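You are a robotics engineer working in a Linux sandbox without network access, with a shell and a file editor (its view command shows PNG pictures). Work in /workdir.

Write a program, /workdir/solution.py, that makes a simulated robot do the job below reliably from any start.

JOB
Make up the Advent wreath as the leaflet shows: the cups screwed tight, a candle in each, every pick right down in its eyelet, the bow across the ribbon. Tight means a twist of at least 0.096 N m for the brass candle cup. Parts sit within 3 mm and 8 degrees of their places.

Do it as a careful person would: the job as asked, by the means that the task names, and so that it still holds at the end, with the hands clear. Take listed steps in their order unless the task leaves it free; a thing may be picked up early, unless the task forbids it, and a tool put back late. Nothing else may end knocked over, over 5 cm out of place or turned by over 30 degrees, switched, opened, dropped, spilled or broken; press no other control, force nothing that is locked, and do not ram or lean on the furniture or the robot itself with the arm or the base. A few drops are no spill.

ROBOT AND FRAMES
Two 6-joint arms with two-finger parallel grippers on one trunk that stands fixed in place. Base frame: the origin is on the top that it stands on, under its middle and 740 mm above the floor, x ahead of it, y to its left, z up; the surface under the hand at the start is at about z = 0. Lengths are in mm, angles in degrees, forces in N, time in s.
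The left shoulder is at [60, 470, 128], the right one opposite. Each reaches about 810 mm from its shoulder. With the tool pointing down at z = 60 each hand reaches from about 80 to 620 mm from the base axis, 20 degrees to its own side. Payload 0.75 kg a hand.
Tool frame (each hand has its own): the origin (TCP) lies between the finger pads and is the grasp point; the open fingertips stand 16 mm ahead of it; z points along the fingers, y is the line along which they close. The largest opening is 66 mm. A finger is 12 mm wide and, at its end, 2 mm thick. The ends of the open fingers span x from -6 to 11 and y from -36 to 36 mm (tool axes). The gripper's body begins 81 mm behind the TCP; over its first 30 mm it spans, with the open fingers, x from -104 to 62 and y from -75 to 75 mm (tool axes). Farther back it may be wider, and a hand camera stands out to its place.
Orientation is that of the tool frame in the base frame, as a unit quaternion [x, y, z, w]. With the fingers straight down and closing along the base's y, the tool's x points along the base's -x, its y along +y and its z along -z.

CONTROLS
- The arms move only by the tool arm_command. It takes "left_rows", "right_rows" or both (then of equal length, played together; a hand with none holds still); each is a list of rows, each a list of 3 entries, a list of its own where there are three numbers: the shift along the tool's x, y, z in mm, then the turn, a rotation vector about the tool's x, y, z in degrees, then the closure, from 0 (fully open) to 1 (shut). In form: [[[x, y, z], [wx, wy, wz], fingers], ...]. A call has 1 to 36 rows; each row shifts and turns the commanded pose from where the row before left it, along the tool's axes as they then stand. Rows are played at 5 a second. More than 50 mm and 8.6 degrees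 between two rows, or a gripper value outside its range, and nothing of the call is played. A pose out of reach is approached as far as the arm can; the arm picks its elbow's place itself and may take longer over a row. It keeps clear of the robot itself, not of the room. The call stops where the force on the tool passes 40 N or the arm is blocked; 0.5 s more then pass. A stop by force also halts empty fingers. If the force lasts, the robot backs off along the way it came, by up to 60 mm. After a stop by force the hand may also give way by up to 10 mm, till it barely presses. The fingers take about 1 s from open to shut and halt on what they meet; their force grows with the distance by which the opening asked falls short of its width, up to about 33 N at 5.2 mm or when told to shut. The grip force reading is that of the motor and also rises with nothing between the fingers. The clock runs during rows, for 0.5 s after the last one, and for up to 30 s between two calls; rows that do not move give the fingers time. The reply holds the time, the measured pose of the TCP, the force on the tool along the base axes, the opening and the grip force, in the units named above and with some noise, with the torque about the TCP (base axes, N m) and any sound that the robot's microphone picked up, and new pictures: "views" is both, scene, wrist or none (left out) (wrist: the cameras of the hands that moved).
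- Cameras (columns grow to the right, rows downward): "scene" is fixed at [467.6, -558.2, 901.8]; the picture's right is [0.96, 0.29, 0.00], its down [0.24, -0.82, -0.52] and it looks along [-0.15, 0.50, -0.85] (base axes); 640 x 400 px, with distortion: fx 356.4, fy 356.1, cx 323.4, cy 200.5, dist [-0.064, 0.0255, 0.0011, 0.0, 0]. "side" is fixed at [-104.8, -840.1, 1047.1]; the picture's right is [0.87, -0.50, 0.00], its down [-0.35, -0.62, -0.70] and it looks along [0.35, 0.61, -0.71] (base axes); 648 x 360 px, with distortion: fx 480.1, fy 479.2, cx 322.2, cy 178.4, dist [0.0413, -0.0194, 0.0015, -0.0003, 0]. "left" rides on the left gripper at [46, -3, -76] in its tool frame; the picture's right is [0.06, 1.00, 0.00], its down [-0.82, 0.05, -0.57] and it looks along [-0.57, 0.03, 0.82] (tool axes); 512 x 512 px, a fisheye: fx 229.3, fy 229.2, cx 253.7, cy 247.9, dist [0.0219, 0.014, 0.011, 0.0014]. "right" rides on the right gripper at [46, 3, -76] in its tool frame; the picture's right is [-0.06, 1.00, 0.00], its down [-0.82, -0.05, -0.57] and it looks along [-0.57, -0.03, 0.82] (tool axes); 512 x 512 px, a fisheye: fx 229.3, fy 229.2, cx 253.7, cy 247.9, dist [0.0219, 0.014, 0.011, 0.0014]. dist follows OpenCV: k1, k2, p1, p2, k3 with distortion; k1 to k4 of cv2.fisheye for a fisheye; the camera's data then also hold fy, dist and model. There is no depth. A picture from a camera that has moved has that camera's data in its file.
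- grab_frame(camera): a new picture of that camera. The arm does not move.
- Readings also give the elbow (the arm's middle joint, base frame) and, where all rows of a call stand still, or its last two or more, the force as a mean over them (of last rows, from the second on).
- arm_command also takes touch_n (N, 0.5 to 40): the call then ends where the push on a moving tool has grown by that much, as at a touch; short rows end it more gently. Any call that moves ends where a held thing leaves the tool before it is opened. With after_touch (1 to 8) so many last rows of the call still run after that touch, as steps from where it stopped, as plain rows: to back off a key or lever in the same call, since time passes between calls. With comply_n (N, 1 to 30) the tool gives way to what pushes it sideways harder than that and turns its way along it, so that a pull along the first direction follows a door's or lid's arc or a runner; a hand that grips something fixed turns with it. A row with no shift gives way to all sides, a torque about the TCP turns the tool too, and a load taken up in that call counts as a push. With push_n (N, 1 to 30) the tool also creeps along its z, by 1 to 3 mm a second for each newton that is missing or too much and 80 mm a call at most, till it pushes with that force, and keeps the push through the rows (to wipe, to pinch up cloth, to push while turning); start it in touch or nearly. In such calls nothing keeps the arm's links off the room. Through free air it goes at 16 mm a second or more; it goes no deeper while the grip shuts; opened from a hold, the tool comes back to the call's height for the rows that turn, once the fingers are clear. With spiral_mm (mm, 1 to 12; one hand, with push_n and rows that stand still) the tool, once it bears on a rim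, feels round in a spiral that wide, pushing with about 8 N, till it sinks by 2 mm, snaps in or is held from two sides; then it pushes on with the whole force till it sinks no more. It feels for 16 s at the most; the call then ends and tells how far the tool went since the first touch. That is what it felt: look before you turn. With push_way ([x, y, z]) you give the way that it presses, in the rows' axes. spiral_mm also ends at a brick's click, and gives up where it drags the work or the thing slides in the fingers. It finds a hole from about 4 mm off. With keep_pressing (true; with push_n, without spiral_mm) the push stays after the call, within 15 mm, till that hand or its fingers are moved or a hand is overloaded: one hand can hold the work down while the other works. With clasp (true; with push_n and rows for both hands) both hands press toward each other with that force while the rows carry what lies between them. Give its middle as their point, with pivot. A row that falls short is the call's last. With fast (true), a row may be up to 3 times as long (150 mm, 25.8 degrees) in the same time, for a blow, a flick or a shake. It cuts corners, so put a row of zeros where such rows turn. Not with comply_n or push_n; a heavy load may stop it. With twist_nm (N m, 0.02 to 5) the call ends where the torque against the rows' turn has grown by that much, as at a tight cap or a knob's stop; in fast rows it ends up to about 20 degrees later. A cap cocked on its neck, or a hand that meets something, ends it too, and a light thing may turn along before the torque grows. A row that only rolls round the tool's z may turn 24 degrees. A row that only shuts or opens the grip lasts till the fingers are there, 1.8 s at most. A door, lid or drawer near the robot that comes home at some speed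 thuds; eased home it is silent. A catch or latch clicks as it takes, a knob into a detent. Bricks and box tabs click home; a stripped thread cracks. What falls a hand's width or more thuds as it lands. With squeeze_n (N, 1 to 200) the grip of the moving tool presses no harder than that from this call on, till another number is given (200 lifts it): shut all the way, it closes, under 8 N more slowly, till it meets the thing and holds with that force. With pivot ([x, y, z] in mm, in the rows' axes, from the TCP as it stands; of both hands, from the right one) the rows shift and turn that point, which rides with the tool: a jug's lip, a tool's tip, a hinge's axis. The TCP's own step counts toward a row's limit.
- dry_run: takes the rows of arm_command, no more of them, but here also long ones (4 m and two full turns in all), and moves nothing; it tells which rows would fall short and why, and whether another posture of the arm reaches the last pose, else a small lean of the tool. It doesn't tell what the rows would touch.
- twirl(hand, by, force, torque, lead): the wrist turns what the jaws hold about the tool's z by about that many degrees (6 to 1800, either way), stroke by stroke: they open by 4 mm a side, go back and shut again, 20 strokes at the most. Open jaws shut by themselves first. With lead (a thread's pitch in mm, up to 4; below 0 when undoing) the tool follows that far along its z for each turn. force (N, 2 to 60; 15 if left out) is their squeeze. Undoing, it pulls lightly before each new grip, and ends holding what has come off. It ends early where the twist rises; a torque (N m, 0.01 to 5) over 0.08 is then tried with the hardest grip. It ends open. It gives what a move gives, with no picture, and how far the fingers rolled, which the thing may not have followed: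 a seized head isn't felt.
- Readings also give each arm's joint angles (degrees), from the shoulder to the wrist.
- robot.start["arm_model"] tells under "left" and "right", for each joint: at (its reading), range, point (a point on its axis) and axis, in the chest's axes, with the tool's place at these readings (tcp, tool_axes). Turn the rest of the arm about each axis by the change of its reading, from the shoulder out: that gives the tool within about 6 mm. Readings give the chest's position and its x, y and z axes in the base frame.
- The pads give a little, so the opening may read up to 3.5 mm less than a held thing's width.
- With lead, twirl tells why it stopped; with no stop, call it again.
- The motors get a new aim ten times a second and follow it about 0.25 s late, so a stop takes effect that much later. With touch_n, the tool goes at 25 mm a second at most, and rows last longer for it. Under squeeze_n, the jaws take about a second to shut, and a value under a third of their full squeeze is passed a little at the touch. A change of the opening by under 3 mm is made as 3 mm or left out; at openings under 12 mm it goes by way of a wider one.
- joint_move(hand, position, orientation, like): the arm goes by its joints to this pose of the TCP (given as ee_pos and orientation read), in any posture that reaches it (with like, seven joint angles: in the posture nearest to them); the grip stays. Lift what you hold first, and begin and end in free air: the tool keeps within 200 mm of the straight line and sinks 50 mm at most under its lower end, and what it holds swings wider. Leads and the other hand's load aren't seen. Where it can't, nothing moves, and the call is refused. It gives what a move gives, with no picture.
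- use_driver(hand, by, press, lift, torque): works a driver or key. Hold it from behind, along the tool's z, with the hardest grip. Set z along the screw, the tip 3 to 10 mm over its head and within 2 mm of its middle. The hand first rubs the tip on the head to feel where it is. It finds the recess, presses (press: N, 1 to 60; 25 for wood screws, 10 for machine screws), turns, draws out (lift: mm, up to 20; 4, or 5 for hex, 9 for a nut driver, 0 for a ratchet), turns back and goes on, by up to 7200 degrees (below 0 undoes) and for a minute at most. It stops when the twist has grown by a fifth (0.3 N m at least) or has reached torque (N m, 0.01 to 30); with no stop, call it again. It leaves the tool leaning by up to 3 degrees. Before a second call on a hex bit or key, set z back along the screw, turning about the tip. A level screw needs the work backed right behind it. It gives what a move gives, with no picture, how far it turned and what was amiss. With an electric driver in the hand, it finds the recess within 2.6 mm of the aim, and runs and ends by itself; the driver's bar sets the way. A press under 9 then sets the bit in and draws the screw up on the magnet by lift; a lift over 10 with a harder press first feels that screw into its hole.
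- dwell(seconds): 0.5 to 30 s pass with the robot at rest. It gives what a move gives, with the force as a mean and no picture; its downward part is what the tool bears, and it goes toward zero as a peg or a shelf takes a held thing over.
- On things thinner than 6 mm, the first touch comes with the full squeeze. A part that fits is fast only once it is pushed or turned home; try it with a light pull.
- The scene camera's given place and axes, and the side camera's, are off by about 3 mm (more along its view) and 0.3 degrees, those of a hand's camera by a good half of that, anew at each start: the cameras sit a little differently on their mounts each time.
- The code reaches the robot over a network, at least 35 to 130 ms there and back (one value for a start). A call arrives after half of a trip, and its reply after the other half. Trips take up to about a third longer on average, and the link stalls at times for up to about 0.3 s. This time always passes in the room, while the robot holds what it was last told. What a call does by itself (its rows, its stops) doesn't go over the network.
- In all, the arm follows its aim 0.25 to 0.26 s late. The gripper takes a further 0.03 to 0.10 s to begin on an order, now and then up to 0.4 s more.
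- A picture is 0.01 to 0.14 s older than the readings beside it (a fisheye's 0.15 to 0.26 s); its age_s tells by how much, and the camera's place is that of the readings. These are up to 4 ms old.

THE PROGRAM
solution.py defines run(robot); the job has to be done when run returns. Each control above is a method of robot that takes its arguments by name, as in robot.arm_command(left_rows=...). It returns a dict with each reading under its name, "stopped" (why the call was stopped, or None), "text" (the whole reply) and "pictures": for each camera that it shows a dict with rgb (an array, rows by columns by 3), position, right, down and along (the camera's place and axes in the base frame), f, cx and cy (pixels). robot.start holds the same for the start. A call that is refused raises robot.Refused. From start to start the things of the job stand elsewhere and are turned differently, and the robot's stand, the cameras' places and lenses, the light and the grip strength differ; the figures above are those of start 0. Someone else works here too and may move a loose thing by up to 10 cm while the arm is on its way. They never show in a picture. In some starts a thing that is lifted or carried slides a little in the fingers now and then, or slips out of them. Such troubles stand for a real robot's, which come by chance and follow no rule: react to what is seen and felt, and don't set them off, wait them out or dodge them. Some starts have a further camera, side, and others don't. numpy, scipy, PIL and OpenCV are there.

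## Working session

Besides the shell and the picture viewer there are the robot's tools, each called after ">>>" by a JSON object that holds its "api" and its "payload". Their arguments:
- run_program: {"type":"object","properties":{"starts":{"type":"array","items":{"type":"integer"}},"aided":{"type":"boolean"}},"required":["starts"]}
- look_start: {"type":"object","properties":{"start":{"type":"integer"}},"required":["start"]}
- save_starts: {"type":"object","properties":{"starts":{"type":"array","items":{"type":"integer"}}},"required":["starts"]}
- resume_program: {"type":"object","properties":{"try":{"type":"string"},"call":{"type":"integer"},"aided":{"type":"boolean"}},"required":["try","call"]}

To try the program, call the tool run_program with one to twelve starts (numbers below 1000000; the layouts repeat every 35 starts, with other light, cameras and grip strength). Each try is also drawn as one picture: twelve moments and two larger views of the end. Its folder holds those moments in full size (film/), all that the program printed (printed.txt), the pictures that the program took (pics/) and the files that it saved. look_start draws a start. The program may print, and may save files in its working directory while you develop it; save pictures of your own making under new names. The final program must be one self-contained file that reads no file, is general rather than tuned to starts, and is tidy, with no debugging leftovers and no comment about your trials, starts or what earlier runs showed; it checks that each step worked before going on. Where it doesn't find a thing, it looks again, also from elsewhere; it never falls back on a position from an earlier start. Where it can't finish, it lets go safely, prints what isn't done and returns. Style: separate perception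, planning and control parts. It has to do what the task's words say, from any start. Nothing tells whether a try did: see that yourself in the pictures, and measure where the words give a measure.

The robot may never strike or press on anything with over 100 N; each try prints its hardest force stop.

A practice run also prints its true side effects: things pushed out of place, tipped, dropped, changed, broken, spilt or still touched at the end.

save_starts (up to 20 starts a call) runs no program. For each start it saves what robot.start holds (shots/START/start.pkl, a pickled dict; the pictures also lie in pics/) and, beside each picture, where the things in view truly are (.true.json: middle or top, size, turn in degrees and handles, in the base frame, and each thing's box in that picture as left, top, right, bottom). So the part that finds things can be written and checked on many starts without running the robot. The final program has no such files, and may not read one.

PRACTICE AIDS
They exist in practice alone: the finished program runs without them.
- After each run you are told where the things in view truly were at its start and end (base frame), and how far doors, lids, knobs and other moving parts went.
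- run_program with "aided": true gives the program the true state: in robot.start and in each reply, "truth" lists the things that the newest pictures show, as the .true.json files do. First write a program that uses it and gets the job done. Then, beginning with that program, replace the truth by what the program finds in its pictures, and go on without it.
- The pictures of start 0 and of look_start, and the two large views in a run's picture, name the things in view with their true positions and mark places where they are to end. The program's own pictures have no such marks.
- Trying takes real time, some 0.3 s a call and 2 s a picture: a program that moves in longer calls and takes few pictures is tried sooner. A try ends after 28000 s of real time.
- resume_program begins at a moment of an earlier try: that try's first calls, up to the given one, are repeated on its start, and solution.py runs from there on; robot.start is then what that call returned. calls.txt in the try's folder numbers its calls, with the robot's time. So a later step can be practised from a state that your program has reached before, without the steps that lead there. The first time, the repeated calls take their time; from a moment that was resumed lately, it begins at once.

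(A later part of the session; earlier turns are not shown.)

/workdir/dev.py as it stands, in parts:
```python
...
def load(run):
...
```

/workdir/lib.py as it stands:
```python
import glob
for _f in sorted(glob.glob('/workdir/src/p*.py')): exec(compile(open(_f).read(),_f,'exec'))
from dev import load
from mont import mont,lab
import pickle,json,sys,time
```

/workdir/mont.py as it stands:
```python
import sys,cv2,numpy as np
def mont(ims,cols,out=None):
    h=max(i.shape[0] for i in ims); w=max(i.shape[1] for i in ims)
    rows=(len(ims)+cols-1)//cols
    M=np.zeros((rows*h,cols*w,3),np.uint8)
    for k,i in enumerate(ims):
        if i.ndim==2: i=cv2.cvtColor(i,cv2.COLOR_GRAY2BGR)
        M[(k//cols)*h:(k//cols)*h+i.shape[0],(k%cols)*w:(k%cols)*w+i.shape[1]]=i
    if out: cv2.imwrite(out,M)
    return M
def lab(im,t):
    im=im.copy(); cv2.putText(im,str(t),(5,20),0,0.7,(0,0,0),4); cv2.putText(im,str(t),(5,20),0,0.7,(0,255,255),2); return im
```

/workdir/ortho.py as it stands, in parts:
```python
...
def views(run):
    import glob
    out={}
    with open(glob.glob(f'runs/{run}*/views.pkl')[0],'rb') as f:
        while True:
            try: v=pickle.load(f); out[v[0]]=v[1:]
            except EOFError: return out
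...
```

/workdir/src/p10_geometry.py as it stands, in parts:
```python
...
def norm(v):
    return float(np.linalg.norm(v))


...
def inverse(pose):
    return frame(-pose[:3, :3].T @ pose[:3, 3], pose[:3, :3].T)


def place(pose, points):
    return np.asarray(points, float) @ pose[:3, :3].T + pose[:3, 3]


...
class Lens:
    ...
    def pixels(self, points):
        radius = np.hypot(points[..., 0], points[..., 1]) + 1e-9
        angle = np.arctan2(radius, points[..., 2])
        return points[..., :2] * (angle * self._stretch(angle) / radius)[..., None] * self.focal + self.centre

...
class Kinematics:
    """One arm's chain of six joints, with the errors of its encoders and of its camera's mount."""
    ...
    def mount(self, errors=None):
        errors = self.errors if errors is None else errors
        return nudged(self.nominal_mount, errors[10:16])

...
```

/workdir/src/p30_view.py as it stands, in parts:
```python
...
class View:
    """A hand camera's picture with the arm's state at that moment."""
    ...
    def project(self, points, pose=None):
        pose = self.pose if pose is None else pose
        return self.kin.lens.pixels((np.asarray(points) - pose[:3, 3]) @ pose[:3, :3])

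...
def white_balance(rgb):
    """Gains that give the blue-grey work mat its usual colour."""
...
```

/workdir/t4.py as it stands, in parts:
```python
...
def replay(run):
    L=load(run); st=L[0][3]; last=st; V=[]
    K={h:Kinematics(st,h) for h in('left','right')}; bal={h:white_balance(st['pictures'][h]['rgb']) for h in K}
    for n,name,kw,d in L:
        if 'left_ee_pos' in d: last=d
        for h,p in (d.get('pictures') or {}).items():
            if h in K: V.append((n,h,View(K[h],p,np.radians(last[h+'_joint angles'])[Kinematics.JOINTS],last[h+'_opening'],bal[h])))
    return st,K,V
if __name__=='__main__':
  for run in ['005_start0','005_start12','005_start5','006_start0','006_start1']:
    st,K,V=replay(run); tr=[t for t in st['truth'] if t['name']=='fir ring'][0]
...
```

>>> {"api": "run_program", "payload": {"starts": [0,2,5,6,8,14,18,21,23,32], "aided": true}}

```text
start 0: the program ran to its end; ended at 184 s after 135 calls; force stops 0; side effects: none; picture: runs/014_start0/film.png
truly, at the start (base frame, mm): fir ring middle [376.0, -64.0, 32.0], turned -94.0 degrees; advent candle middle [470.0, 110.0, 63.0], turned -94.0 degrees; advent candle middle [474.0, 170.0, 63.0], turned -94.0 degrees; advent candle middle [478.0, 230.0, 63.0], turned -94.0 degrees; advent candle middle [481.0, 290.0, 63.0], turned -94.0 degrees; red bauble pick middle [453.0, -272.0, 38.0], turned -33.0 degrees; pine cone pick middle [423.0, -338.0, 45.0], turned -94.0 degrees; gold bauble pick middle [418.0, -418.0, 40.0], turned -94.0 degrees; gold bauble pick middle [338.0, -252.0, 40.0], turned -94.0 degrees; red bauble pick middle [333.0, -332.0, 40.0], turned -94.0 degrees; pine cone pick middle [299.0, -398.0, 43.0], turned -85.0 degrees; stiff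 bow pick middle [164.0, -303.0, 18.0], turned 3.0 degrees; brass candle cup middle [377.0, 136.0, 28.0], turned -94.0 degrees; brass candle cup middle [408.0, 198.0, 28.0], turned -17.0 degrees; brass candle cup middle [306.0, 149.0, 28.0], turned -2.0 degrees; brass candle cup middle [203.0, 306.0, 20.0], turned 167.0 degrees
truly, at the end (base frame, mm): fir ring middle [376.0, -64.0, 32.0], turned -94.0 degrees; advent candle middle [470.0, 110.0, 63.0], turned -94.0 degrees; advent candle middle [474.0, 170.0, 63.0], turned -94.0 degrees; advent candle middle [478.0, 230.0, 63.0], turned -94.0 degrees; advent candle middle [481.0, 290.0, 63.0], turned -94.0 degrees; red bauble pick middle [453.0, -272.0, 38.0], turned -33.0 degrees; pine cone pick middle [423.0, -338.0, 45.0], turned -94.0 degrees; gold bauble pick middle [418.0, -418.0, 40.0], turned -94.0 degrees; gold bauble pick middle [338.0, -252.0, 40.0], turned -94.0 degrees; red bauble pick middle [333.0, -332.0, 40.0], turned -94.0 degrees; pine cone pick middle [299.0, -398.0, 43.0], turned -85.0 degrees; stiff bow pick middle [164.0, -303.0, 18.0], turned 3.0 degrees; brass candle cup middle [377.0, 136.0, 28.0], turned -94.0 degrees; brass candle cup middle [408.0, 198.0, 28.0], turned -17.0 degrees; brass candle cup middle [306.0, 149.0, 28.0], turned -2.0 degrees; brass candle cup middle [203.0, 306.0, 20.0], turned 167.0 degrees

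start 2: the program ran to its end; ended at 187 s after 135 calls; force stops 0; side effects: none; picture: runs/014_start2/film.png
truly, at the start (base frame, mm): fir ring middle [364.0, -86.0, 32.0], turned 84.0 degrees; advent candle middle [463.0, 96.0, 63.0], turned -91.0 degrees; advent candle middle [465.0, 156.0, 63.0], turned -91.0 degrees; advent candle middle [466.0, 216.0, 63.0], turned -91.0 degrees; advent candle middle [467.0, 276.0, 63.0], turned -91.0 degrees; red bauble pick middle [436.0, -274.0, 40.0], turned -91.0 degrees; pine cone pick middle [434.0, -354.0, 45.0], turned -91.0 degrees; gold bauble pick middle [587.0, -433.0, 11.0], turned 123.0 degrees; gold bauble pick middle [346.0, -272.0, 40.0], turned -91.0 degrees; red bauble pick middle [345.0, -352.0, 40.0], turned -91.0 degrees; pine cone pick middle [343.0, -432.0, 45.0], turned -91.0 degrees; stiff bow pick middle [174.0, -286.0, 18.0], turned 63.0 degrees; brass candle cup middle [407.0, 109.0, 28.0], turned -155.0 degrees; brass candle cup middle [404.0, 217.0, 28.0], turned 114.0 degrees; brass candle cup middle [229.0, 124.0, 28.0], turned -128.0 degrees; brass candle cup middle [223.0, 270.0, 28.0], turned 85.0 degrees
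truly, at the end (base frame, mm): fir ring middle [364.0, -86.0, 32.0], turned 84.0 degrees; advent candle middle [463.0, 96.0, 63.0], turned -91.0 degrees; advent candle middle [465.0, 156.0, 63.0], turned -91.0 degrees; advent candle middle [466.0, 216.0, 63.0], turned -91.0 degrees; advent candle middle [467.0, 276.0, 63.0], turned -91.0 degrees; red bauble pick middle [436.0, -274.0, 40.0], turned -91.0 degrees; pine cone pick middle [434.0, -354.0, 45.0], turned -91.0 degrees; gold bauble pick middle [587.0, -433.0, 11.0], turned 123.0 degrees; gold bauble pick middle [346.0, -272.0, 40.0], turned -91.0 degrees; red bauble pick middle [345.0, -352.0, 40.0], turned -91.0 degrees; pine cone pick middle [343.0, -432.0, 45.0], turned -91.0 degrees; stiff bow pick middle [174.0, -286.0, 18.0], turned 63.0 degrees; brass candle cup middle [407.0, 109.0, 28.0], turned -155.0 degrees; brass candle cup middle [404.0, 217.0, 28.0], turned 114.0 degrees; brass candle cup middle [229.0, 124.0, 28.0], turned -128.0 degrees; brass candle cup middle [223.0, 270.0, 28.0], turned 85.0 degrees

start 5: the program ran to its end; ended at 190 s after 135 calls; force stops 0; side effects: none; picture: runs/014_start5/film.png
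truly, at the start (base frame, mm): fir ring middle [382.0, 22.0, 32.0], turned -85.0 degrees; advent candle middle [448.0, 209.0, 63.0], turned -85.0 degrees; advent candle middle [443.0, 268.0, 63.0], turned -85.0 degrees; advent candle middle [437.0, 328.0, 63.0], turned -85.0 degrees; advent candle middle [432.0, 388.0, 63.0], turned -85.0 degrees; red bauble pick middle [461.0, -162.0, 40.0], turned -85.0 degrees; pine cone pick middle [468.0, -241.0, 45.0], turned -85.0 degrees; gold bauble pick middle [476.0, -321.0, 40.0], turned -85.0 degrees; gold bauble pick middle [372.0, -170.0, 40.0], turned -85.0 degrees; red bauble pick middle [379.0, -250.0, 40.0], turned -85.0 degrees; pine cone pick middle [419.0, -302.0, 43.0], turned 11.0 degrees; stiff bow pick middle [238.0, -264.0, 24.0], turned 10.0 degrees; brass candle cup middle [323.0, 199.0, 28.0], turned 26.0 degrees; brass candle cup middle [314.0, 320.0, 28.0], turned 106.0 degrees; brass candle cup middle [220.0, 247.0, 28.0], turned 94.0 degrees; brass candle cup middle [230.0, 424.0, 17.0], turned -1.0 degrees
truly, at the end (base frame, mm): fir ring middle [382.0, 22.0, 32.0], turned -85.0 degrees; advent candle middle [448.0, 209.0, 63.0], turned -85.0 degrees; advent candle middle [443.0, 268.0, 63.0], turned -85.0 degrees; advent candle middle [437.0, 328.0, 63.0], turned -85.0 degrees; advent candle middle [432.0, 388.0, 63.0], turned -85.0 degrees; red bauble pick middle [461.0, -162.0, 40.0], turned -85.0 degrees; pine cone pick middle [468.0, -241.0, 45.0], turned -85.0 degrees; gold bauble pick middle [476.0, -321.0, 40.0], turned -85.0 degrees; gold bauble pick middle [372.0, -170.0, 40.0], turned -85.0 degrees; red bauble pick middle [379.0, -250.0, 40.0], turned -85.0 degrees; pine cone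 pick middle [419.0, -302.0, 43.0], turned 11.0 degrees; stiff bow pick middle [238.0, -264.0, 24.0], turned 10.0 degrees; brass candle cup middle [323.0, 199.0, 28.0], turned 26.0 degrees; brass candle cup middle [314.0, 320.0, 28.0], turned 106.0 degrees; brass candle cup middle [220.0, 247.0, 28.0], turned 94.0 degrees; brass candle cup middle [230.0, 424.0, 17.0], turned -1.0 degrees

start 6: the program ran to its end; ended at 181 s after 135 calls; force stops 0; side effects: none; picture: runs/014_start6/film.png
truly, at the start (base frame, mm): fir ring middle [382.0, -31.0, 32.0], turned -90.0 degrees; advent candle middle [466.0, 149.0, 63.0], turned -90.0 degrees; advent candle middle [467.0, 209.0, 63.0], turned -90.0 degrees; advent candle middle [467.0, 269.0, 63.0], turned -90.0 degrees; advent candle middle [468.0, 329.0, 63.0], turned -90.0 degrees; red bauble pick middle [444.0, -221.0, 40.0], turned -90.0 degrees; pine cone pick middle [474.0, -283.0, 43.0], turned 99.0 degrees; gold bauble pick middle [443.0, -381.0, 40.0], turned -90.0 degrees; gold bauble pick middle [354.0, -220.0, 40.0], turned -90.0 degrees; red bauble pick middle [353.0, -300.0, 40.0], turned -90.0 degrees; pine cone pick middle [386.0, -388.0, 43.0], turned 135.0 degrees; stiff bow pick middle [184.0, -263.0, 14.0], turned 91.0 degrees; brass candle cup middle [381.0, 158.0, 28.0], turned -87.0 degrees; brass candle cup middle [393.0, 298.0, 28.0], turned 128.0 degrees; brass candle cup middle [251.0, 202.0, 28.0], turned 57.0 degrees; brass candle cup middle [264.0, 322.0, 28.0], turned 133.0 degrees
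truly, at the end (base frame, mm): fir ring middle [382.0, -31.0, 32.0], turned -90.0 degrees; advent candle middle [466.0, 149.0, 63.0], turned -90.0 degrees; advent candle middle [467.0, 209.0, 63.0], turned -90.0 degrees; advent candle middle [467.0, 269.0, 63.0], turned -90.0 degrees; advent candle middle [468.0, 329.0, 63.0], turned -90.0 degrees; red bauble pick middle [444.0, -221.0, 40.0], turned -90.0 degrees; pine cone pick middle [474.0, -283.0, 43.0], turned 99.0 degrees; gold bauble pick middle [443.0, -381.0, 40.0], turned -90.0 degrees; gold bauble pick middle [354.0, -220.0, 40.0], turned -90.0 degrees; red bauble pick middle [353.0, -300.0, 40.0], turned -90.0 degrees; pine cone pick middle [386.0, -388.0, 43.0], turned 135.0 degrees; stiff bow pick middle [184.0, -263.0, 14.0], turned 91.0 degrees; brass candle cup middle [381.0, 158.0, 28.0], turned -87.0 degrees; brass candle cup middle [393.0, 298.0, 28.0], turned 128.0 degrees; brass candle cup middle [251.0, 202.0, 28.0], turned 57.0 degrees; brass candle cup middle [264.0, 322.0, 28.0], turned 133.0 degrees

start 8: the program ran to its end; ended at 180 s after 133 calls; force stops 0; side effects: none; picture: runs/014_start8/film.png
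truly, at the start (base frame, mm): fir ring middle [342.0, -2.0, 32.0], turned -92.0 degrees; advent candle middle [430.0, 176.0, 63.0], turned -92.0 degrees; advent candle middle [432.0, 236.0, 63.0], turned -92.0 degrees; advent candle middle [433.0, 296.0, 63.0], turned -92.0 degrees; advent candle middle [435.0, 356.0, 63.0], turned -92.0 degrees; red bauble pick middle [400.0, -194.0, 40.0], turned -92.0 degrees; pine cone pick middle [398.0, -274.0, 45.0], turned -92.0 degrees; gold bauble pick middle [396.0, -354.0, 40.0], turned -92.0 degrees; gold bauble pick middle [289.0, -184.0, 39.0], turned 179.0 degrees; red bauble pick middle [308.0, -271.0, 40.0], turned -92.0 degrees; pine cone pick middle [352.0, -347.0, 26.0], turned 94.0 degrees; stiff bow pick middle [128.0, -220.0, 18.0], turned -136.0 degrees; brass candle cup middle [351.0, 195.0, 28.0], turned 163.0 degrees; brass candle cup middle [338.0, 283.0, 28.0], turned -92.0 degrees; brass candle cup middle [139.0, 214.0, 16.0], turned 144.0 degrees; brass candle cup middle [172.0, 382.0, 28.0], turned 133.0 degrees
truly, at the end (base frame, mm): fir ring middle [342.0, -2.0, 32.0], turned -92.0 degrees; advent candle middle [430.0, 176.0, 63.0], turned -92.0 degrees; advent candle middle [432.0, 236.0, 63.0], turned -92.0 degrees; advent candle middle [433.0, 296.0, 63.0], turned -92.0 degrees; advent candle middle [435.0, 356.0, 63.0], turned -92.0 degrees; red bauble pick middle [400.0, -194.0, 40.0], turned -92.0 degrees; pine cone pick middle [398.0, -274.0, 45.0], turned -92.0 degrees; gold bauble pick middle [396.0, -354.0, 40.0], turned -92.0 degrees; gold bauble pick middle [288.0, -184.0, 39.0], turned 179.0 degrees; red bauble pick middle [308.0, -271.0, 40.0], turned -92.0 degrees; pine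 cone pick middle [352.0, -347.0, 26.0], turned 94.0 degrees; stiff bow pick middle [128.0, -220.0, 18.0], turned -136.0 degrees; brass candle cup middle [351.0, 195.0, 28.0], turned 163.0 degrees; brass candle cup middle [254.0, 245.0, 28.0], turned -92.0 degrees; brass candle cup middle [139.0, 214.0, 16.0], turned 144.0 degrees; brass candle cup middle [172.0, 382.0, 28.0], turned 133.0 degrees

start 14: the program ran to its end; ended at 185 s after 135 calls; force stops 0; side effects: none; picture: runs/014_start14/film.png
truly, at the start (base frame, mm): fir ring middle [351.0, -7.0, 32.0], turned -179.0 degrees; advent candle middle [442.0, 195.0, 63.0], turned -91.0 degrees; advent candle middle [443.0, 255.0, 63.0], turned -91.0 degrees; advent candle middle [444.0, 315.0, 63.0], turned -91.0 degrees; advent candle middle [445.0, 375.0, 63.0], turned -91.0 degrees; red bauble pick middle [451.0, -202.0, 38.0], turned -3.0 degrees; pine cone pick middle [415.0, -255.0, 45.0], turned -91.0 degrees; gold bauble pick middle [403.0, -358.0, 38.0], turned -46.0 degrees; gold bauble pick middle [326.0, -174.0, 40.0], turned -91.0 degrees; red bauble pick middle [325.0, -254.0, 40.0], turned -91.0 degrees; pine cone pick middle [293.0, -313.0, 43.0], turned 0.0 degrees; stiff bow pick middle [109.0, -267.0, 18.0], turned -94.0 degrees; brass candle cup middle [380.0, 190.0, 28.0], turned 45.0 degrees; brass candle cup middle [335.0, 346.0, 28.0], turned 4.0 degrees; brass candle cup middle [278.0, 234.0, 28.0], turned -11.0 degrees; brass candle cup middle [251.0, 334.0, 28.0], turned 74.0 degrees
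truly, at the end (base frame, mm): fir ring middle [351.0, -7.0, 32.0], turned -179.0 degrees; advent candle middle [442.0, 195.0, 63.0], turned -91.0 degrees; advent candle middle [443.0, 255.0, 63.0], turned -91.0 degrees; advent candle middle [444.0, 315.0, 63.0], turned -91.0 degrees; advent candle middle [445.0, 375.0, 63.0], turned -91.0 degrees; red bauble pick middle [451.0, -202.0, 38.0], turned -3.0 degrees; pine cone pick middle [415.0, -255.0, 45.0], turned -91.0 degrees; gold bauble pick middle [403.0, -358.0, 38.0], turned -46.0 degrees; gold bauble pick middle [326.0, -174.0, 40.0], turned -91.0 degrees; red bauble pick middle [325.0, -254.0, 40.0], turned -91.0 degrees; pine cone pick middle [293.0, -313.0, 43.0], turned 0.0 degrees; stiff bow pick middle [109.0, -267.0, 18.0], turned -94.0 degrees; brass candle cup middle [380.0, 190.0, 28.0], turned 45.0 degrees; brass candle cup middle [335.0, 346.0, 28.0], turned 4.0 degrees; brass candle cup middle [278.0, 234.0, 28.0], turned -11.0 degrees; brass candle cup middle [251.0, 334.0, 28.0], turned 74.0 degrees

start 18: the program ran to its end; ended at 192 s after 135 calls; force stops 0; side effects: none; picture: runs/014_start18/film.png
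truly, at the start (base frame, mm): fir ring middle [360.0, -60.0, 32.0], turned -87.0 degrees; advent candle middle [435.0, 123.0, 63.0], turned -87.0 degrees; advent candle middle [432.0, 183.0, 63.0], turned -87.0 degrees; advent candle middle [430.0, 243.0, 63.0], turned -87.0 degrees; advent candle middle [427.0, 303.0, 63.0], turned -87.0 degrees; red bauble pick middle [461.0, -247.0, 38.0], turned -150.0 degrees; pine cone pick middle [562.0, -361.0, 14.0], turned 60.0 degrees; gold bauble pick middle [408.0, -427.0, 38.0], turned 156.0 degrees; gold bauble pick middle [341.0, -251.0, 40.0], turned -87.0 degrees; red bauble pick middle [345.0, -331.0, 40.0], turned -87.0 degrees; pine cone pick middle [348.0, -411.0, 45.0], turned -87.0 degrees; stiff bow pick middle [183.0, -336.0, 18.0], turned -78.0 degrees; brass candle cup middle [332.0, 131.0, 28.0], turned -31.0 degrees; brass candle cup middle [374.0, 267.0, 28.0], turned -120.0 degrees; brass candle cup middle [205.0, 172.0, 28.0], turned 84.0 degrees; brass candle cup middle [231.0, 319.0, 28.0], turned 96.0 degrees
truly, at the end (base frame, mm): fir ring middle [360.0, -60.0, 32.0], turned -87.0 degrees; advent candle middle [435.0, 123.0, 63.0], turned -87.0 degrees; advent candle middle [432.0, 183.0, 63.0], turned -87.0 degrees; advent candle middle [430.0, 243.0, 63.0], turned -87.0 degrees; advent candle middle [427.0, 303.0, 63.0], turned -87.0 degrees; red bauble pick middle [461.0, -247.0, 38.0], turned -150.0 degrees; pine cone pick middle [562.0, -361.0, 14.0], turned 60.0 degrees; gold bauble pick middle [408.0, -427.0, 38.0], turned 156.0 degrees; gold bauble pick middle [341.0, -251.0, 40.0], turned -87.0 degrees; red bauble pick middle [345.0, -331.0, 40.0], turned -87.0 degrees; pine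 cone pick middle [348.0, -411.0, 45.0], turned -87.0 degrees; stiff bow pick middle [183.0, -336.0, 18.0], turned -78.0 degrees; brass candle cup middle [332.0, 131.0, 28.0], turned -31.0 degrees; brass candle cup middle [374.0, 267.0, 28.0], turned -120.0 degrees; brass candle cup middle [205.0, 172.0, 28.0], turned 84.0 degrees; brass candle cup middle [231.0, 319.0, 28.0], turned 96.0 degrees

start 21: the program ran to its end; ended at 188 s after 135 calls; force stops 0; side effects: none; picture: runs/014_start21/film.png
truly, at the start (base frame, mm): fir ring middle [367.0, 5.0, 32.0], turned -91.0 degrees; advent candle middle [452.0, 184.0, 63.0], turned -91.0 degrees; advent candle middle [453.0, 244.0, 63.0], turned -91.0 degrees; advent candle middle [454.0, 304.0, 63.0], turned -91.0 degrees; advent candle middle [455.0, 364.0, 63.0], turned -91.0 degrees; red bauble pick middle [427.0, -186.0, 40.0], turned -91.0 degrees; pine cone pick middle [426.0, -266.0, 45.0], turned -91.0 degrees; gold bauble pick middle [402.0, -340.0, 38.0], turned -69.0 degrees; gold bauble pick middle [337.0, -185.0, 40.0], turned -91.0 degrees; red bauble pick middle [336.0, -265.0, 40.0], turned -91.0 degrees; pine cone pick middle [298.0, -320.0, 43.0], turned -165.0 degrees; stiff bow pick middle [180.0, -230.0, 18.0], turned -175.0 degrees; brass candle cup middle [338.0, 189.0, 28.0], turned -108.0 degrees; brass candle cup middle [309.0, 332.0, 28.0], turned 109.0 degrees; brass candle cup middle [217.0, 217.0, 28.0], turned -178.0 degrees; brass candle cup middle [247.0, 426.0, 19.0], turned -76.0 degrees
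truly, at the end (base frame, mm): fir ring middle [367.0, 5.0, 32.0], turned -91.0 degrees; advent candle middle [452.0, 184.0, 63.0], turned -91.0 degrees; advent candle middle [453.0, 244.0, 63.0], turned -91.0 degrees; advent candle middle [454.0, 304.0, 63.0], turned -91.0 degrees; advent candle middle [455.0, 364.0, 63.0], turned -91.0 degrees; red bauble pick middle [427.0, -186.0, 40.0], turned -91.0 degrees; pine cone pick middle [426.0, -266.0, 45.0], turned -91.0 degrees; gold bauble pick middle [402.0, -340.0, 38.0], turned -69.0 degrees; gold bauble pick middle [337.0, -185.0, 40.0], turned -91.0 degrees; red bauble pick middle [336.0, -265.0, 40.0], turned -91.0 degrees; pine cone pick middle [298.0, -320.0, 43.0], turned -165.0 degrees; stiff bow pick middle [180.0, -230.0, 18.0], turned -175.0 degrees; brass candle cup middle [338.0, 189.0, 28.0], turned -108.0 degrees; brass candle cup middle [309.0, 332.0, 28.0], turned 109.0 degrees; brass candle cup middle [217.0, 217.0, 28.0], turned -178.0 degrees; brass candle cup middle [247.0, 426.0, 19.0], turned -76.0 degrees

start 23: the program ran to its end; ended at 187 s after 135 calls; force stops 0; side effects: none; picture: runs/014_start23/film.png
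truly, at the start (base frame, mm): fir ring middle [364.0, -42.0, 32.0], turned -92.0 degrees; advent candle middle [453.0, 135.0, 63.0], turned -92.0 degrees; advent candle middle [455.0, 195.0, 63.0], turned -92.0 degrees; advent candle middle [457.0, 255.0, 63.0], turned -92.0 degrees; advent candle middle [459.0, 315.0, 63.0], turned -92.0 degrees; red bauble pick middle [434.0, -213.0, 39.0], turned 137.0 degrees; pine cone pick middle [453.0, -284.0, 43.0], turned 137.0 degrees; gold bauble pick middle [439.0, -395.0, 38.0], turned -14.0 degrees; gold bauble pick middle [330.0, -231.0, 40.0], turned -92.0 degrees; red bauble pick middle [327.0, -311.0, 40.0], turned -92.0 degrees; pine cone pick middle [286.0, -404.0, 43.0], turned -133.0 degrees; stiff bow pick middle [187.0, -268.0, 20.0], turned 19.0 degrees; brass candle cup middle [330.0, 174.0, 28.0], turned 122.0 degrees; brass candle cup middle [352.0, 257.0, 28.0], turned 58.0 degrees; brass candle cup middle [172.0, 194.0, 20.0], turned -139.0 degrees; brass candle cup middle [245.0, 341.0, 28.0], turned -133.0 degrees
truly, at the end (base frame, mm): fir ring middle [364.0, -42.0, 32.0], turned -92.0 degrees; advent candle middle [453.0, 135.0, 63.0], turned -92.0 degrees; advent candle middle [455.0, 195.0, 63.0], turned -92.0 degrees; advent candle middle [457.0, 255.0, 63.0], turned -92.0 degrees; advent candle middle [459.0, 315.0, 63.0], turned -92.0 degrees; red bauble pick middle [434.0, -213.0, 39.0], turned 137.0 degrees; pine cone pick middle [453.0, -284.0, 43.0], turned 137.0 degrees; gold bauble pick middle [439.0, -395.0, 38.0], turned -14.0 degrees; gold bauble pick middle [330.0, -231.0, 40.0], turned -92.0 degrees; red bauble pick middle [327.0, -311.0, 40.0], turned -92.0 degrees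; pine cone pick middle [286.0, -404.0, 43.0], turned -133.0 degrees; stiff bow pick middle [187.0, -268.0, 20.0], turned 19.0 degrees; brass candle cup middle [330.0, 174.0, 28.0], turned 122.0 degrees; brass candle cup middle [352.0, 257.0, 28.0], turned 58.0 degrees; brass candle cup middle [172.0, 194.0, 20.0], turned -139.0 degrees; brass candle cup middle [245.0, 341.0, 28.0], turned -133.0 degrees

start 32: the program ran to its end; ended at 184 s after 135 calls; force stops 0; side effects: none; picture: runs/014_start32/film.png
truly, at the start (base frame, mm): fir ring middle [348.0, -25.0, 32.0], turned -90.0 degrees; advent candle middle [432.0, 155.0, 63.0], turned -90.0 degrees; advent candle middle [432.0, 215.0, 63.0], turned -90.0 degrees; advent candle middle [432.0, 275.0, 63.0], turned -90.0 degrees; advent candle middle [432.0, 335.0, 63.0], turned -90.0 degrees; red bauble pick middle [411.0, -215.0, 40.0], turned -90.0 degrees; pine cone pick middle [410.0, -295.0, 45.0], turned -90.0 degrees; gold bauble pick middle [430.0, -393.0, 39.0], turned -119.0 degrees; gold bauble pick middle [321.0, -215.0, 40.0], turned -90.0 degrees; red bauble pick middle [320.0, -295.0, 40.0], turned -90.0 degrees; pine cone pick middle [320.0, -375.0, 45.0], turned -90.0 degrees; stiff bow pick middle [221.0, -236.0, 28.0], turned -45.0 degrees; brass candle cup middle [363.0, 145.0, 28.0], turned -92.0 degrees; brass candle cup middle [351.0, 237.0, 28.0], turned 24.0 degrees; brass candle cup middle [131.0, 183.0, 19.0], turned -34.0 degrees; brass candle cup middle [179.0, 280.0, 28.0], turned -70.0 degrees
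truly, at the end (base frame, mm): fir ring middle [348.0, -25.0, 32.0], turned -90.0 degrees; advent candle middle [432.0, 155.0, 63.0], turned -90.0 degrees; advent candle middle [432.0, 215.0, 63.0], turned -90.0 degrees; advent candle middle [432.0, 275.0, 63.0], turned -90.0 degrees; advent candle middle [432.0, 335.0, 63.0], turned -90.0 degrees; red bauble pick middle [411.0, -215.0, 40.0], turned -90.0 degrees; pine cone pick middle [410.0, -295.0, 45.0], turned -90.0 degrees; gold bauble pick middle [430.0, -393.0, 39.0], turned -119.0 degrees; gold bauble pick middle [321.0, -215.0, 40.0], turned -90.0 degrees; red bauble pick middle [320.0, -295.0, 40.0], turned -90.0 degrees; pine cone pick middle [320.0, -375.0, 45.0], turned -90.0 degrees; stiff bow pick middle [221.0, -236.0, 28.0], turned -45.0 degrees; brass candle cup middle [363.0, 145.0, 28.0], turned -92.0 degrees; brass candle cup middle [351.0, 237.0, 28.0], turned 24.0 degrees; brass candle cup middle [131.0, 183.0, 19.0], turned -34.0 degrees; brass candle cup middle [179.0, 280.0, 28.0], turned -70.0 degrees
```

```bash
cd /workdir && cat > data.py <<'EOF'
from lib import *
import glob,os
np.set_printoptions(precision=2,suppress=True,linewidth=200)
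def dataset(run):
    """views of a data run with calibrated kinematics: list of (n,hand,tag,view), truth in own frame"""
    d=glob.glob(f'/workdir/runs/{run}')[0]; L=load(run+'/../'+run); st=L[0][3]; last=st
    K={h:Kinematics(st,h) for h in('left','right')}; bal={h:white_balance(st['pictures'][h]['rgb']) for h in K}
    ring,K['left'].errors,K['right'].errors,off=pickle.load(open(d+'/cal.pkl','rb'))
    tags={}
    with open(d+'/views.pkl','rb') as f:
        while True:
            try: v=pickle.load(f); tags[v[0]]=v[2]
            except EOFError: break
    V=[]
    for n,name,kw,e in L:
        if 'left_ee_pos' in e: last=e
        for h,p in (e.get('pictures') or {}).items():
            if h in K and n in tags:
                v=View(K[h],p,np.radians(last[h+'_joint angles'])[Kinematics.JOINTS],last[h+'_opening'],bal[h]); v.n,v.hand,v.tag,v.raw,v.truth=n,h,tags[n],p['rgb'],e.get('truth'); V.append(v)
    return V,[dict(t,p=np.array(t['centre'])+off) for t in st['truth']],ring,K
STARTS=[0,2,5,6,8,14,18,21,23,32]
EOF
cat > t10.py <<'EOF'
from data import *
ims=[]
for s in (18,23):
    V,T,ring,K=dataset(f'014_start{s}')
    ims+=[lab(v.raw[:340,:,::-1],f'{s} {v.n}') for v in V if v.tag=='survey' and v.hand=='right']
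mont(ims,3,'v/a.png')
EOF
python t10.py; for s in 0 2 5 6 8 14 18 21 23 32; do grep -h -E "misfit|off|^no" runs/014_start$s/dev.txt | cut -c1-60 | tr '\n' ' '; echo; done
```

```text
misfit 0.30924987049068026 [376.81 -69.25   3.06] [ 1.83  0. off [ 0.81 -5.25  0.  ] 
misfit 0.2793450381074406 [368.23 -83.89   6.18] [ 0.26 -0.1 off [4.23 2.11 0.  ] 
misfit 0.2835690853429085 [380.61  21.97   3.23] [ 0.07  0.0 off [-1.39 -0.03  0.  ] 
misfit 0.2692141841964478 [381.61 -30.95   3.14] [-0.41 -0.0 off [-0.39  0.05  0.  ] 
misfit 0.26245958481015774 [342.17  -3.8    3.11] [-0.36 -0. off [ 0.17 -1.8   0.  ] no brass candle cup 35 
misfit 0.2692409420421557 [350.32  -4.7    1.58] [ 1.07  0.4 off [-0.68  2.3   0.  ] 
misfit 0.24656620319751166 [356.88 -57.64   3.18] [ 0.76  0. off [-3.12  2.36  0.  ] 
misfit 0.27418231608988747 [367.32   4.93   3.12] [ 1.25  0. off [ 0.32 -0.07  0.  ] 
misfit 0.24606271771969476 [364.73 -46.34   3.09] [ 0.6   0. off [ 0.73 -4.34  0.  ] 
misfit 0.3361026414222202 [350.15 -25.2    3.13] [-0.14 -0.1 off [ 2.15 -0.2   0.  ] 
```

View /workdir/v/a.png

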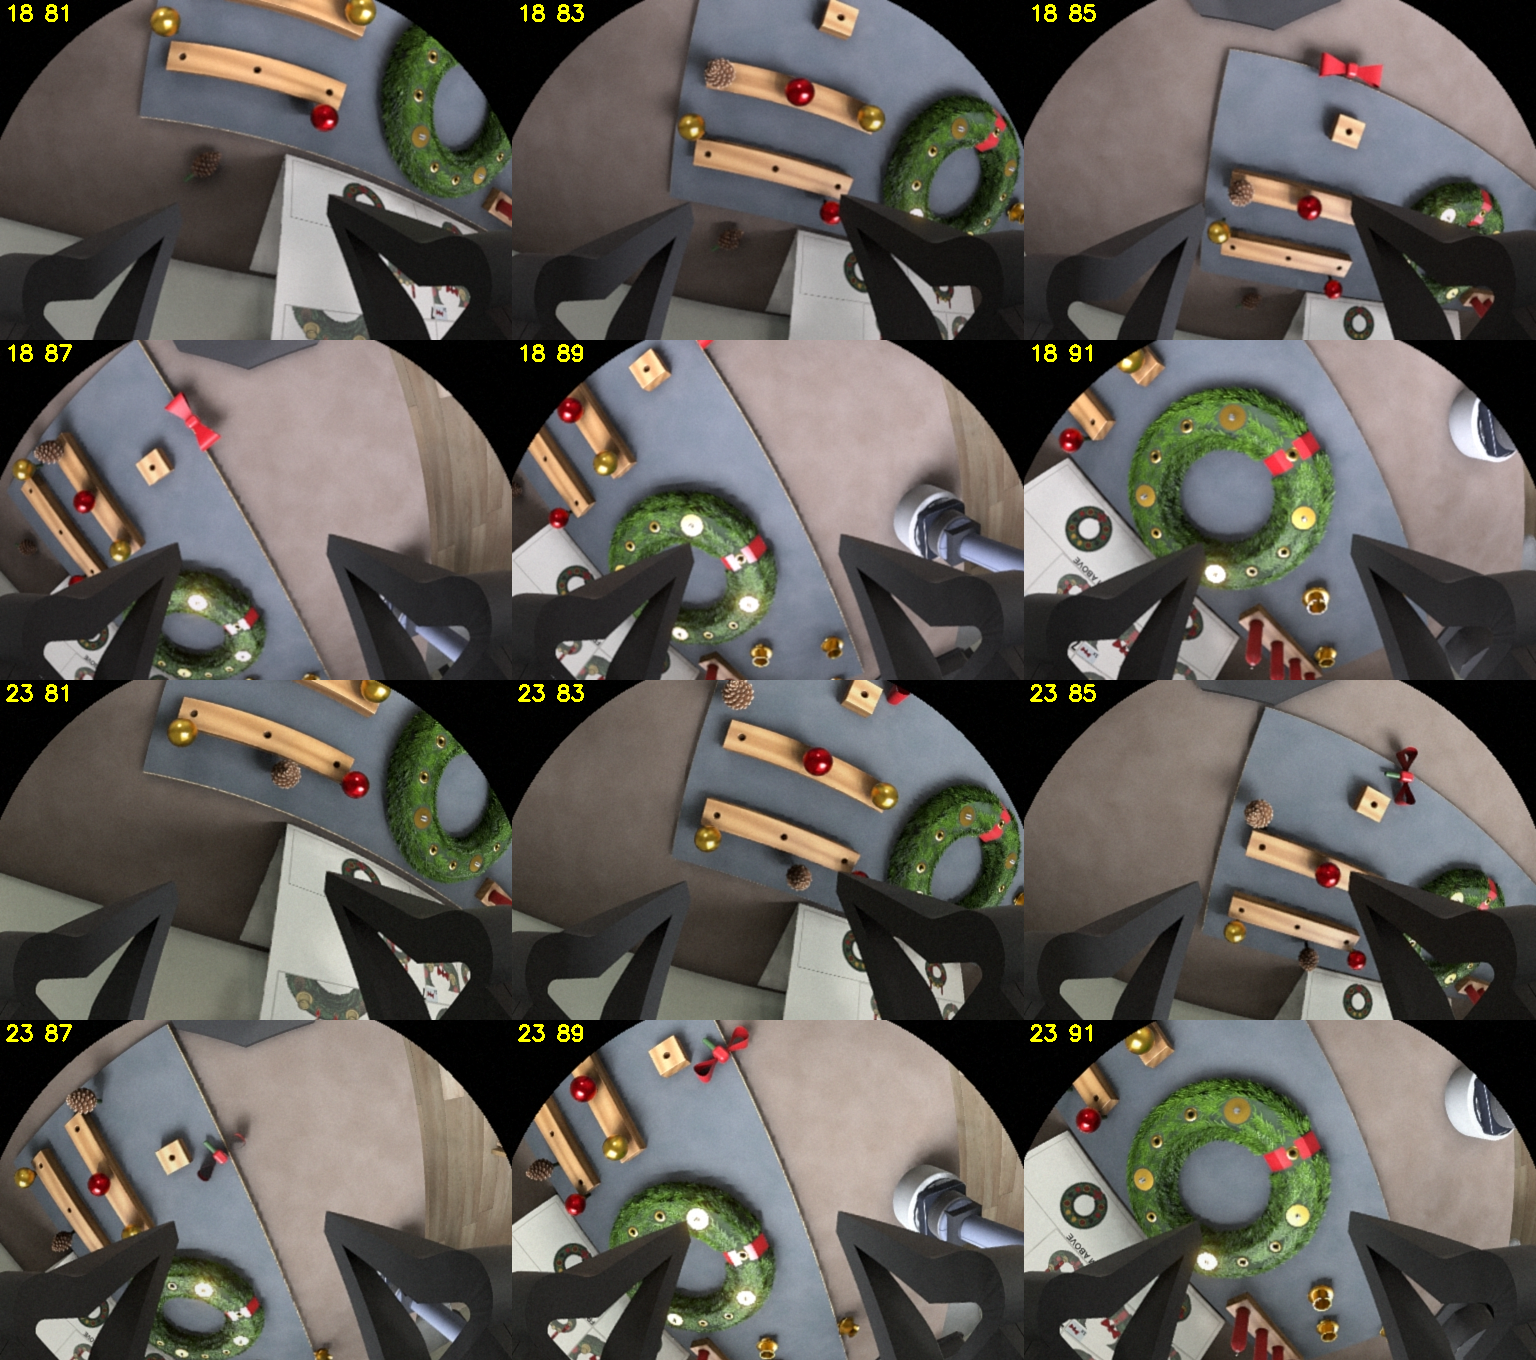

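```bash
cd /workdir && cat > t11.py <<'EOF'
from data import *
import pickle
ims=[]
D={}
for s in STARTS:
    V,T,ring,K=dataset(f'014_start{s}')
    for v in V:
        if v.tag.startswith('close'):
            _,name,c=v.tag.split('|'); c=np.array(c.split(),float); t=min(T,key=lambda t:norm(np.array(t['centre'])-c))
            if 'bow' in name and s in (5,6,14,21,23,32,0) or t['tilt']>20:
                px=v.project(t['p']).astype(int); im=cv2.getRectSubPix(v.raw[...,::-1].copy(),(128,128),(float(px[0]),float(px[1])))
                ims.append(lab(cv2.resize(im,None,fx=2,fy=2,interpolation=cv2.INTER_CUBIC),f'{s} {v.n} T{t["tilt"]:.0f}'))
mont(ims,6,'v/a.png')
EOF
python t11.py
```

```text
(no output)
```

View /workdir/v/a.png

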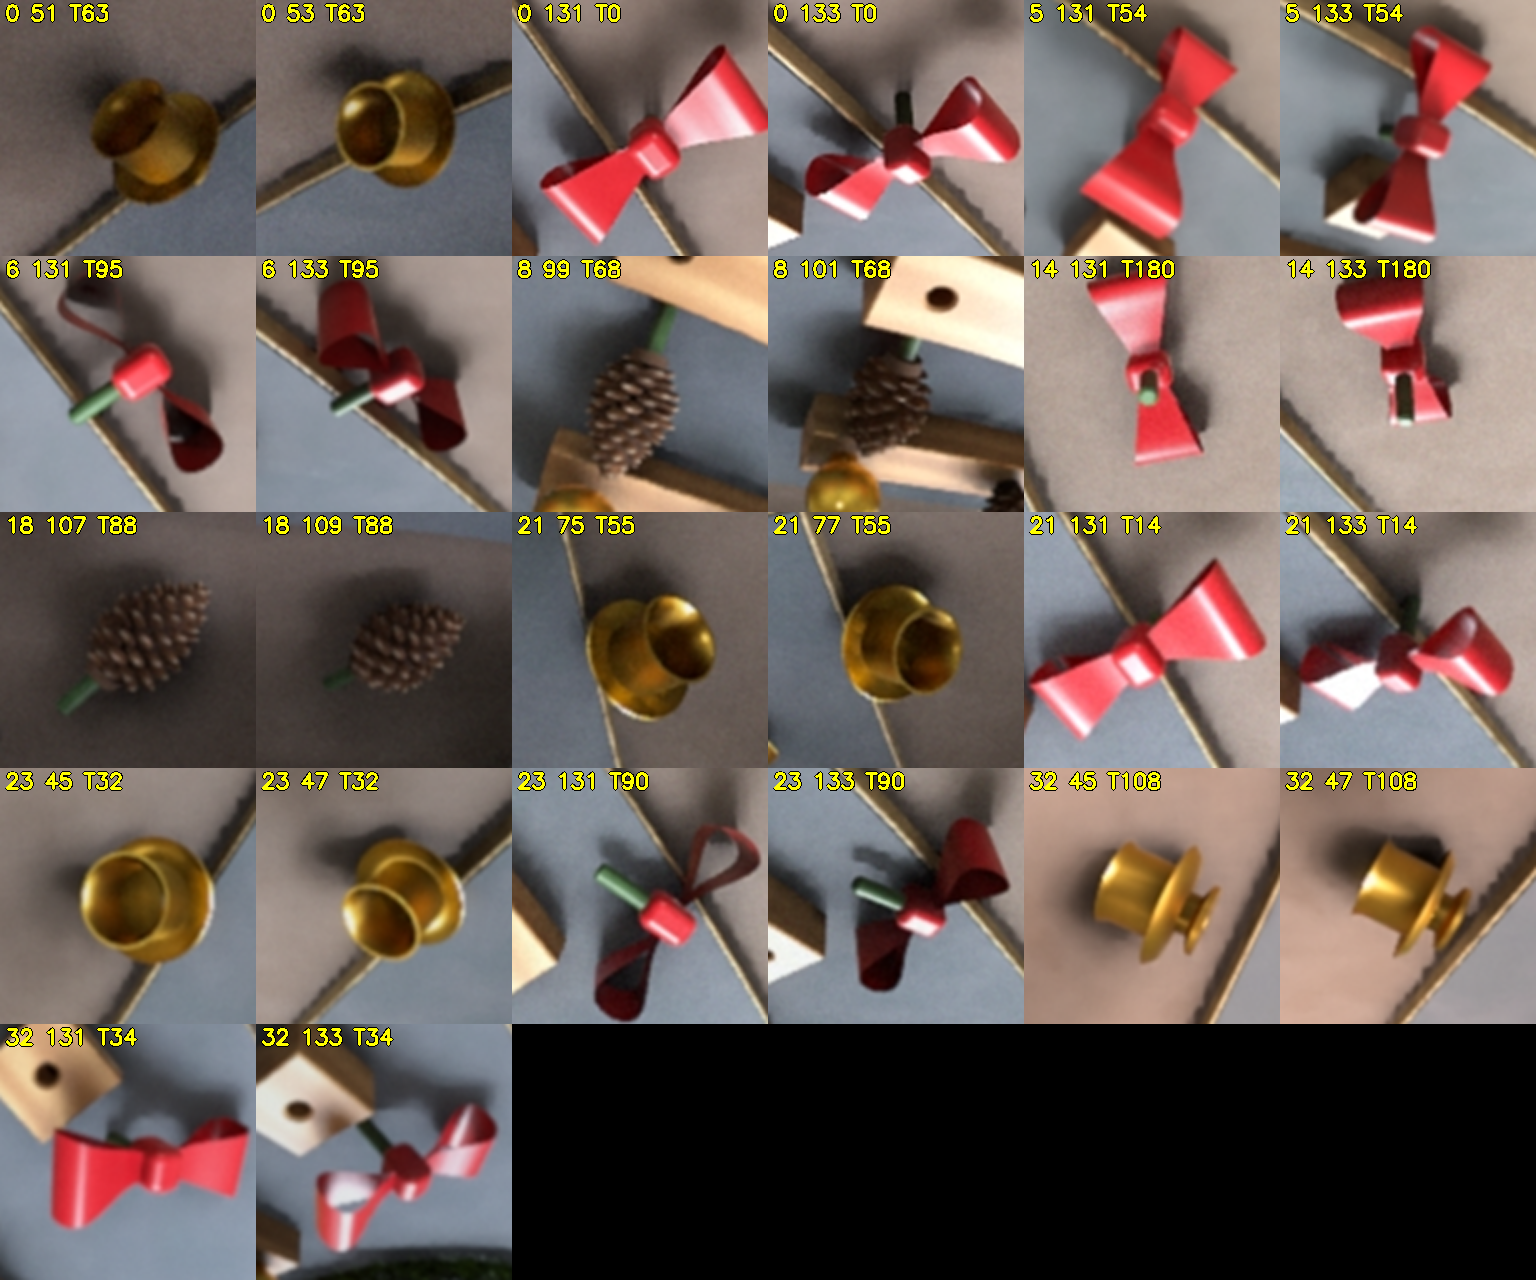

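```bash
cd /workdir && cat > t12.py <<'EOF'
from data import *
from t4 import replay
def fingers(v,verts):
    out=[]
    for s in (1,-1):
        P=np.array(verts,float)*(1,s,1)+(0,s*v.opening/2,0)
        out.append(P)
    return out
E=[((6,0,16),(-6,0,16)),((6,0,16),(6,2,16)),((6,0,16),(30,0,-48)),((-6,0,16),(-30,0,-48)),((6,2,16),(30,22,-48)),((30,0,-48),(30,22,-48))]
def draw(v,raw):
    im=cv2.resize(raw[...,::-1],None,fx=2,fy=2,interpolation=cv2.INTER_CUBIC); im=(255*(im/255.)**.6).astype(np.uint8)
    m=inverse(v.kin.mount())
    for a,b in E:
        for P in fingers(v,np.linspace(a,b,12)):
            px=v.kin.lens.pixels(place(m,P))
            cv2.polylines(im,[np.int32((px*2+.5)*16)],False,(0,255,255),1,cv2.LINE_AA,4)
    return im[300:900]
ims=[]
V,T,ring,K=dataset('014_start23'); v=V[3]; ims.append(draw(v,v.raw))
st,K,V=replay('006_start0'); L=load('006_start0')
for n,h,v in V:
    if n in(100,102,104):
        ims.append(draw(v,[d for m,_,_,d in L if m==n][0]['pictures'][h]['rgb'])); print(n,h,v.opening)
mont([cv2.resize(i,None,fx=.75,fy=.75,interpolation=cv2.INTER_AREA) for i in ims],2,'v/a.png')
EOF
python t12.py
```

```text
100 right 19.5
102 right 0.0
104 right 40.0
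```

View /workdir/v/a.png

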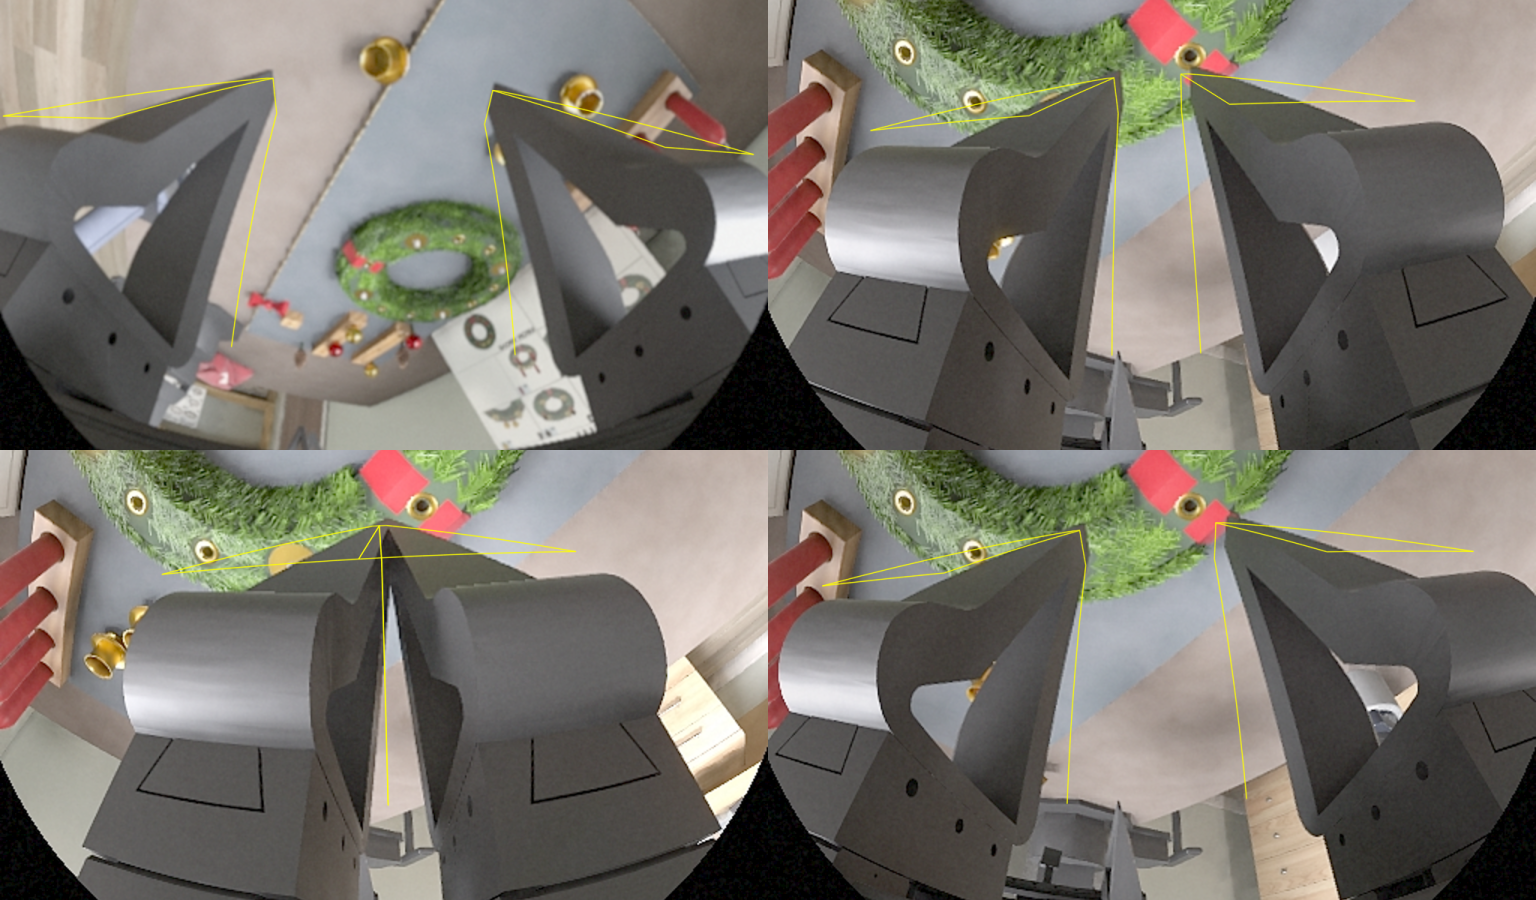

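```bash
cd /workdir && cat > t13.py <<'EOF'
from data import *
from t4 import replay
st,K,V=replay('006_start0'); k=K['right']; m=inverse(k.nominal_mount)
O={0:(0,450),19.5:(768,0),40:(768,450)}
pts={'tipfront':{(0,-1):(386,520),(19.5,-1):(1120,70),(40,-1):(1080,524),(19.5,1):(1190,68),(40,1):(1228,516)},
'tiprear':{(19.5,-1):(1123,108),(40,-1):(1085,562),(19.5,1):(1190,104),(40,1):(1226,553)},
'rearinner':{(0,-1):(363,835),(19.5,-1):(1078,395),(40,-1):(1030,835),(0,1):(432,830),(19.5,1):(1252,385),(40,1):(1308,828)},
'cyltopouter':{(0,-1):(165,592),(19.5,-1):(870,147),(40,-1):(825,600),(0,1):(605,573),(19.5,1):(1440,122),(40,1):(1478,570)},
'cyltopinner':{(0,-1):(335,594),(19.5,-1):(1000,148),(40,-1):(930,602),(0,1):(450,587),(19.5,1):(1318,131),(40,1):(1378,578)},
'cylouter':{(0,-1):(124,700),(19.5,-1):(826,235),(0,1):(666,675),(19.5,1):(1504,205)}}
for name,obs in pts.items():
    def f(p): return np.concatenate([k.lens.pixels(place(m,(p[0],s*(p[1]+o/2)+p[3],p[2])))-((np.array(px)-O[o])/1.5+(0,150)) for (o,s),px in obs.items()])
    r=least_squares(f,[10,3,-20,0]); print(name,r.x,np.abs(r.fun).max())
EOF
python t13.py
```

```text
tipfront [10.65 -0.19  8.88  2.37] 1.1075953671669083
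tiprear [ 1.09 -0.65  5.59  2.29] 0.9734192901563574
rearinner [-21.21   6.33 -58.56   2.26] 5.26672374245652
cyltopouter [ 26.95  25.52 -47.39   1.66] 4.854638093876872
cyltopinner [ 26.56   6.05 -48.4    2.8 ] 6.682585087461973
cylouter [ 26.31  22.63 -62.06   2.77] 2.6155280649620067
```

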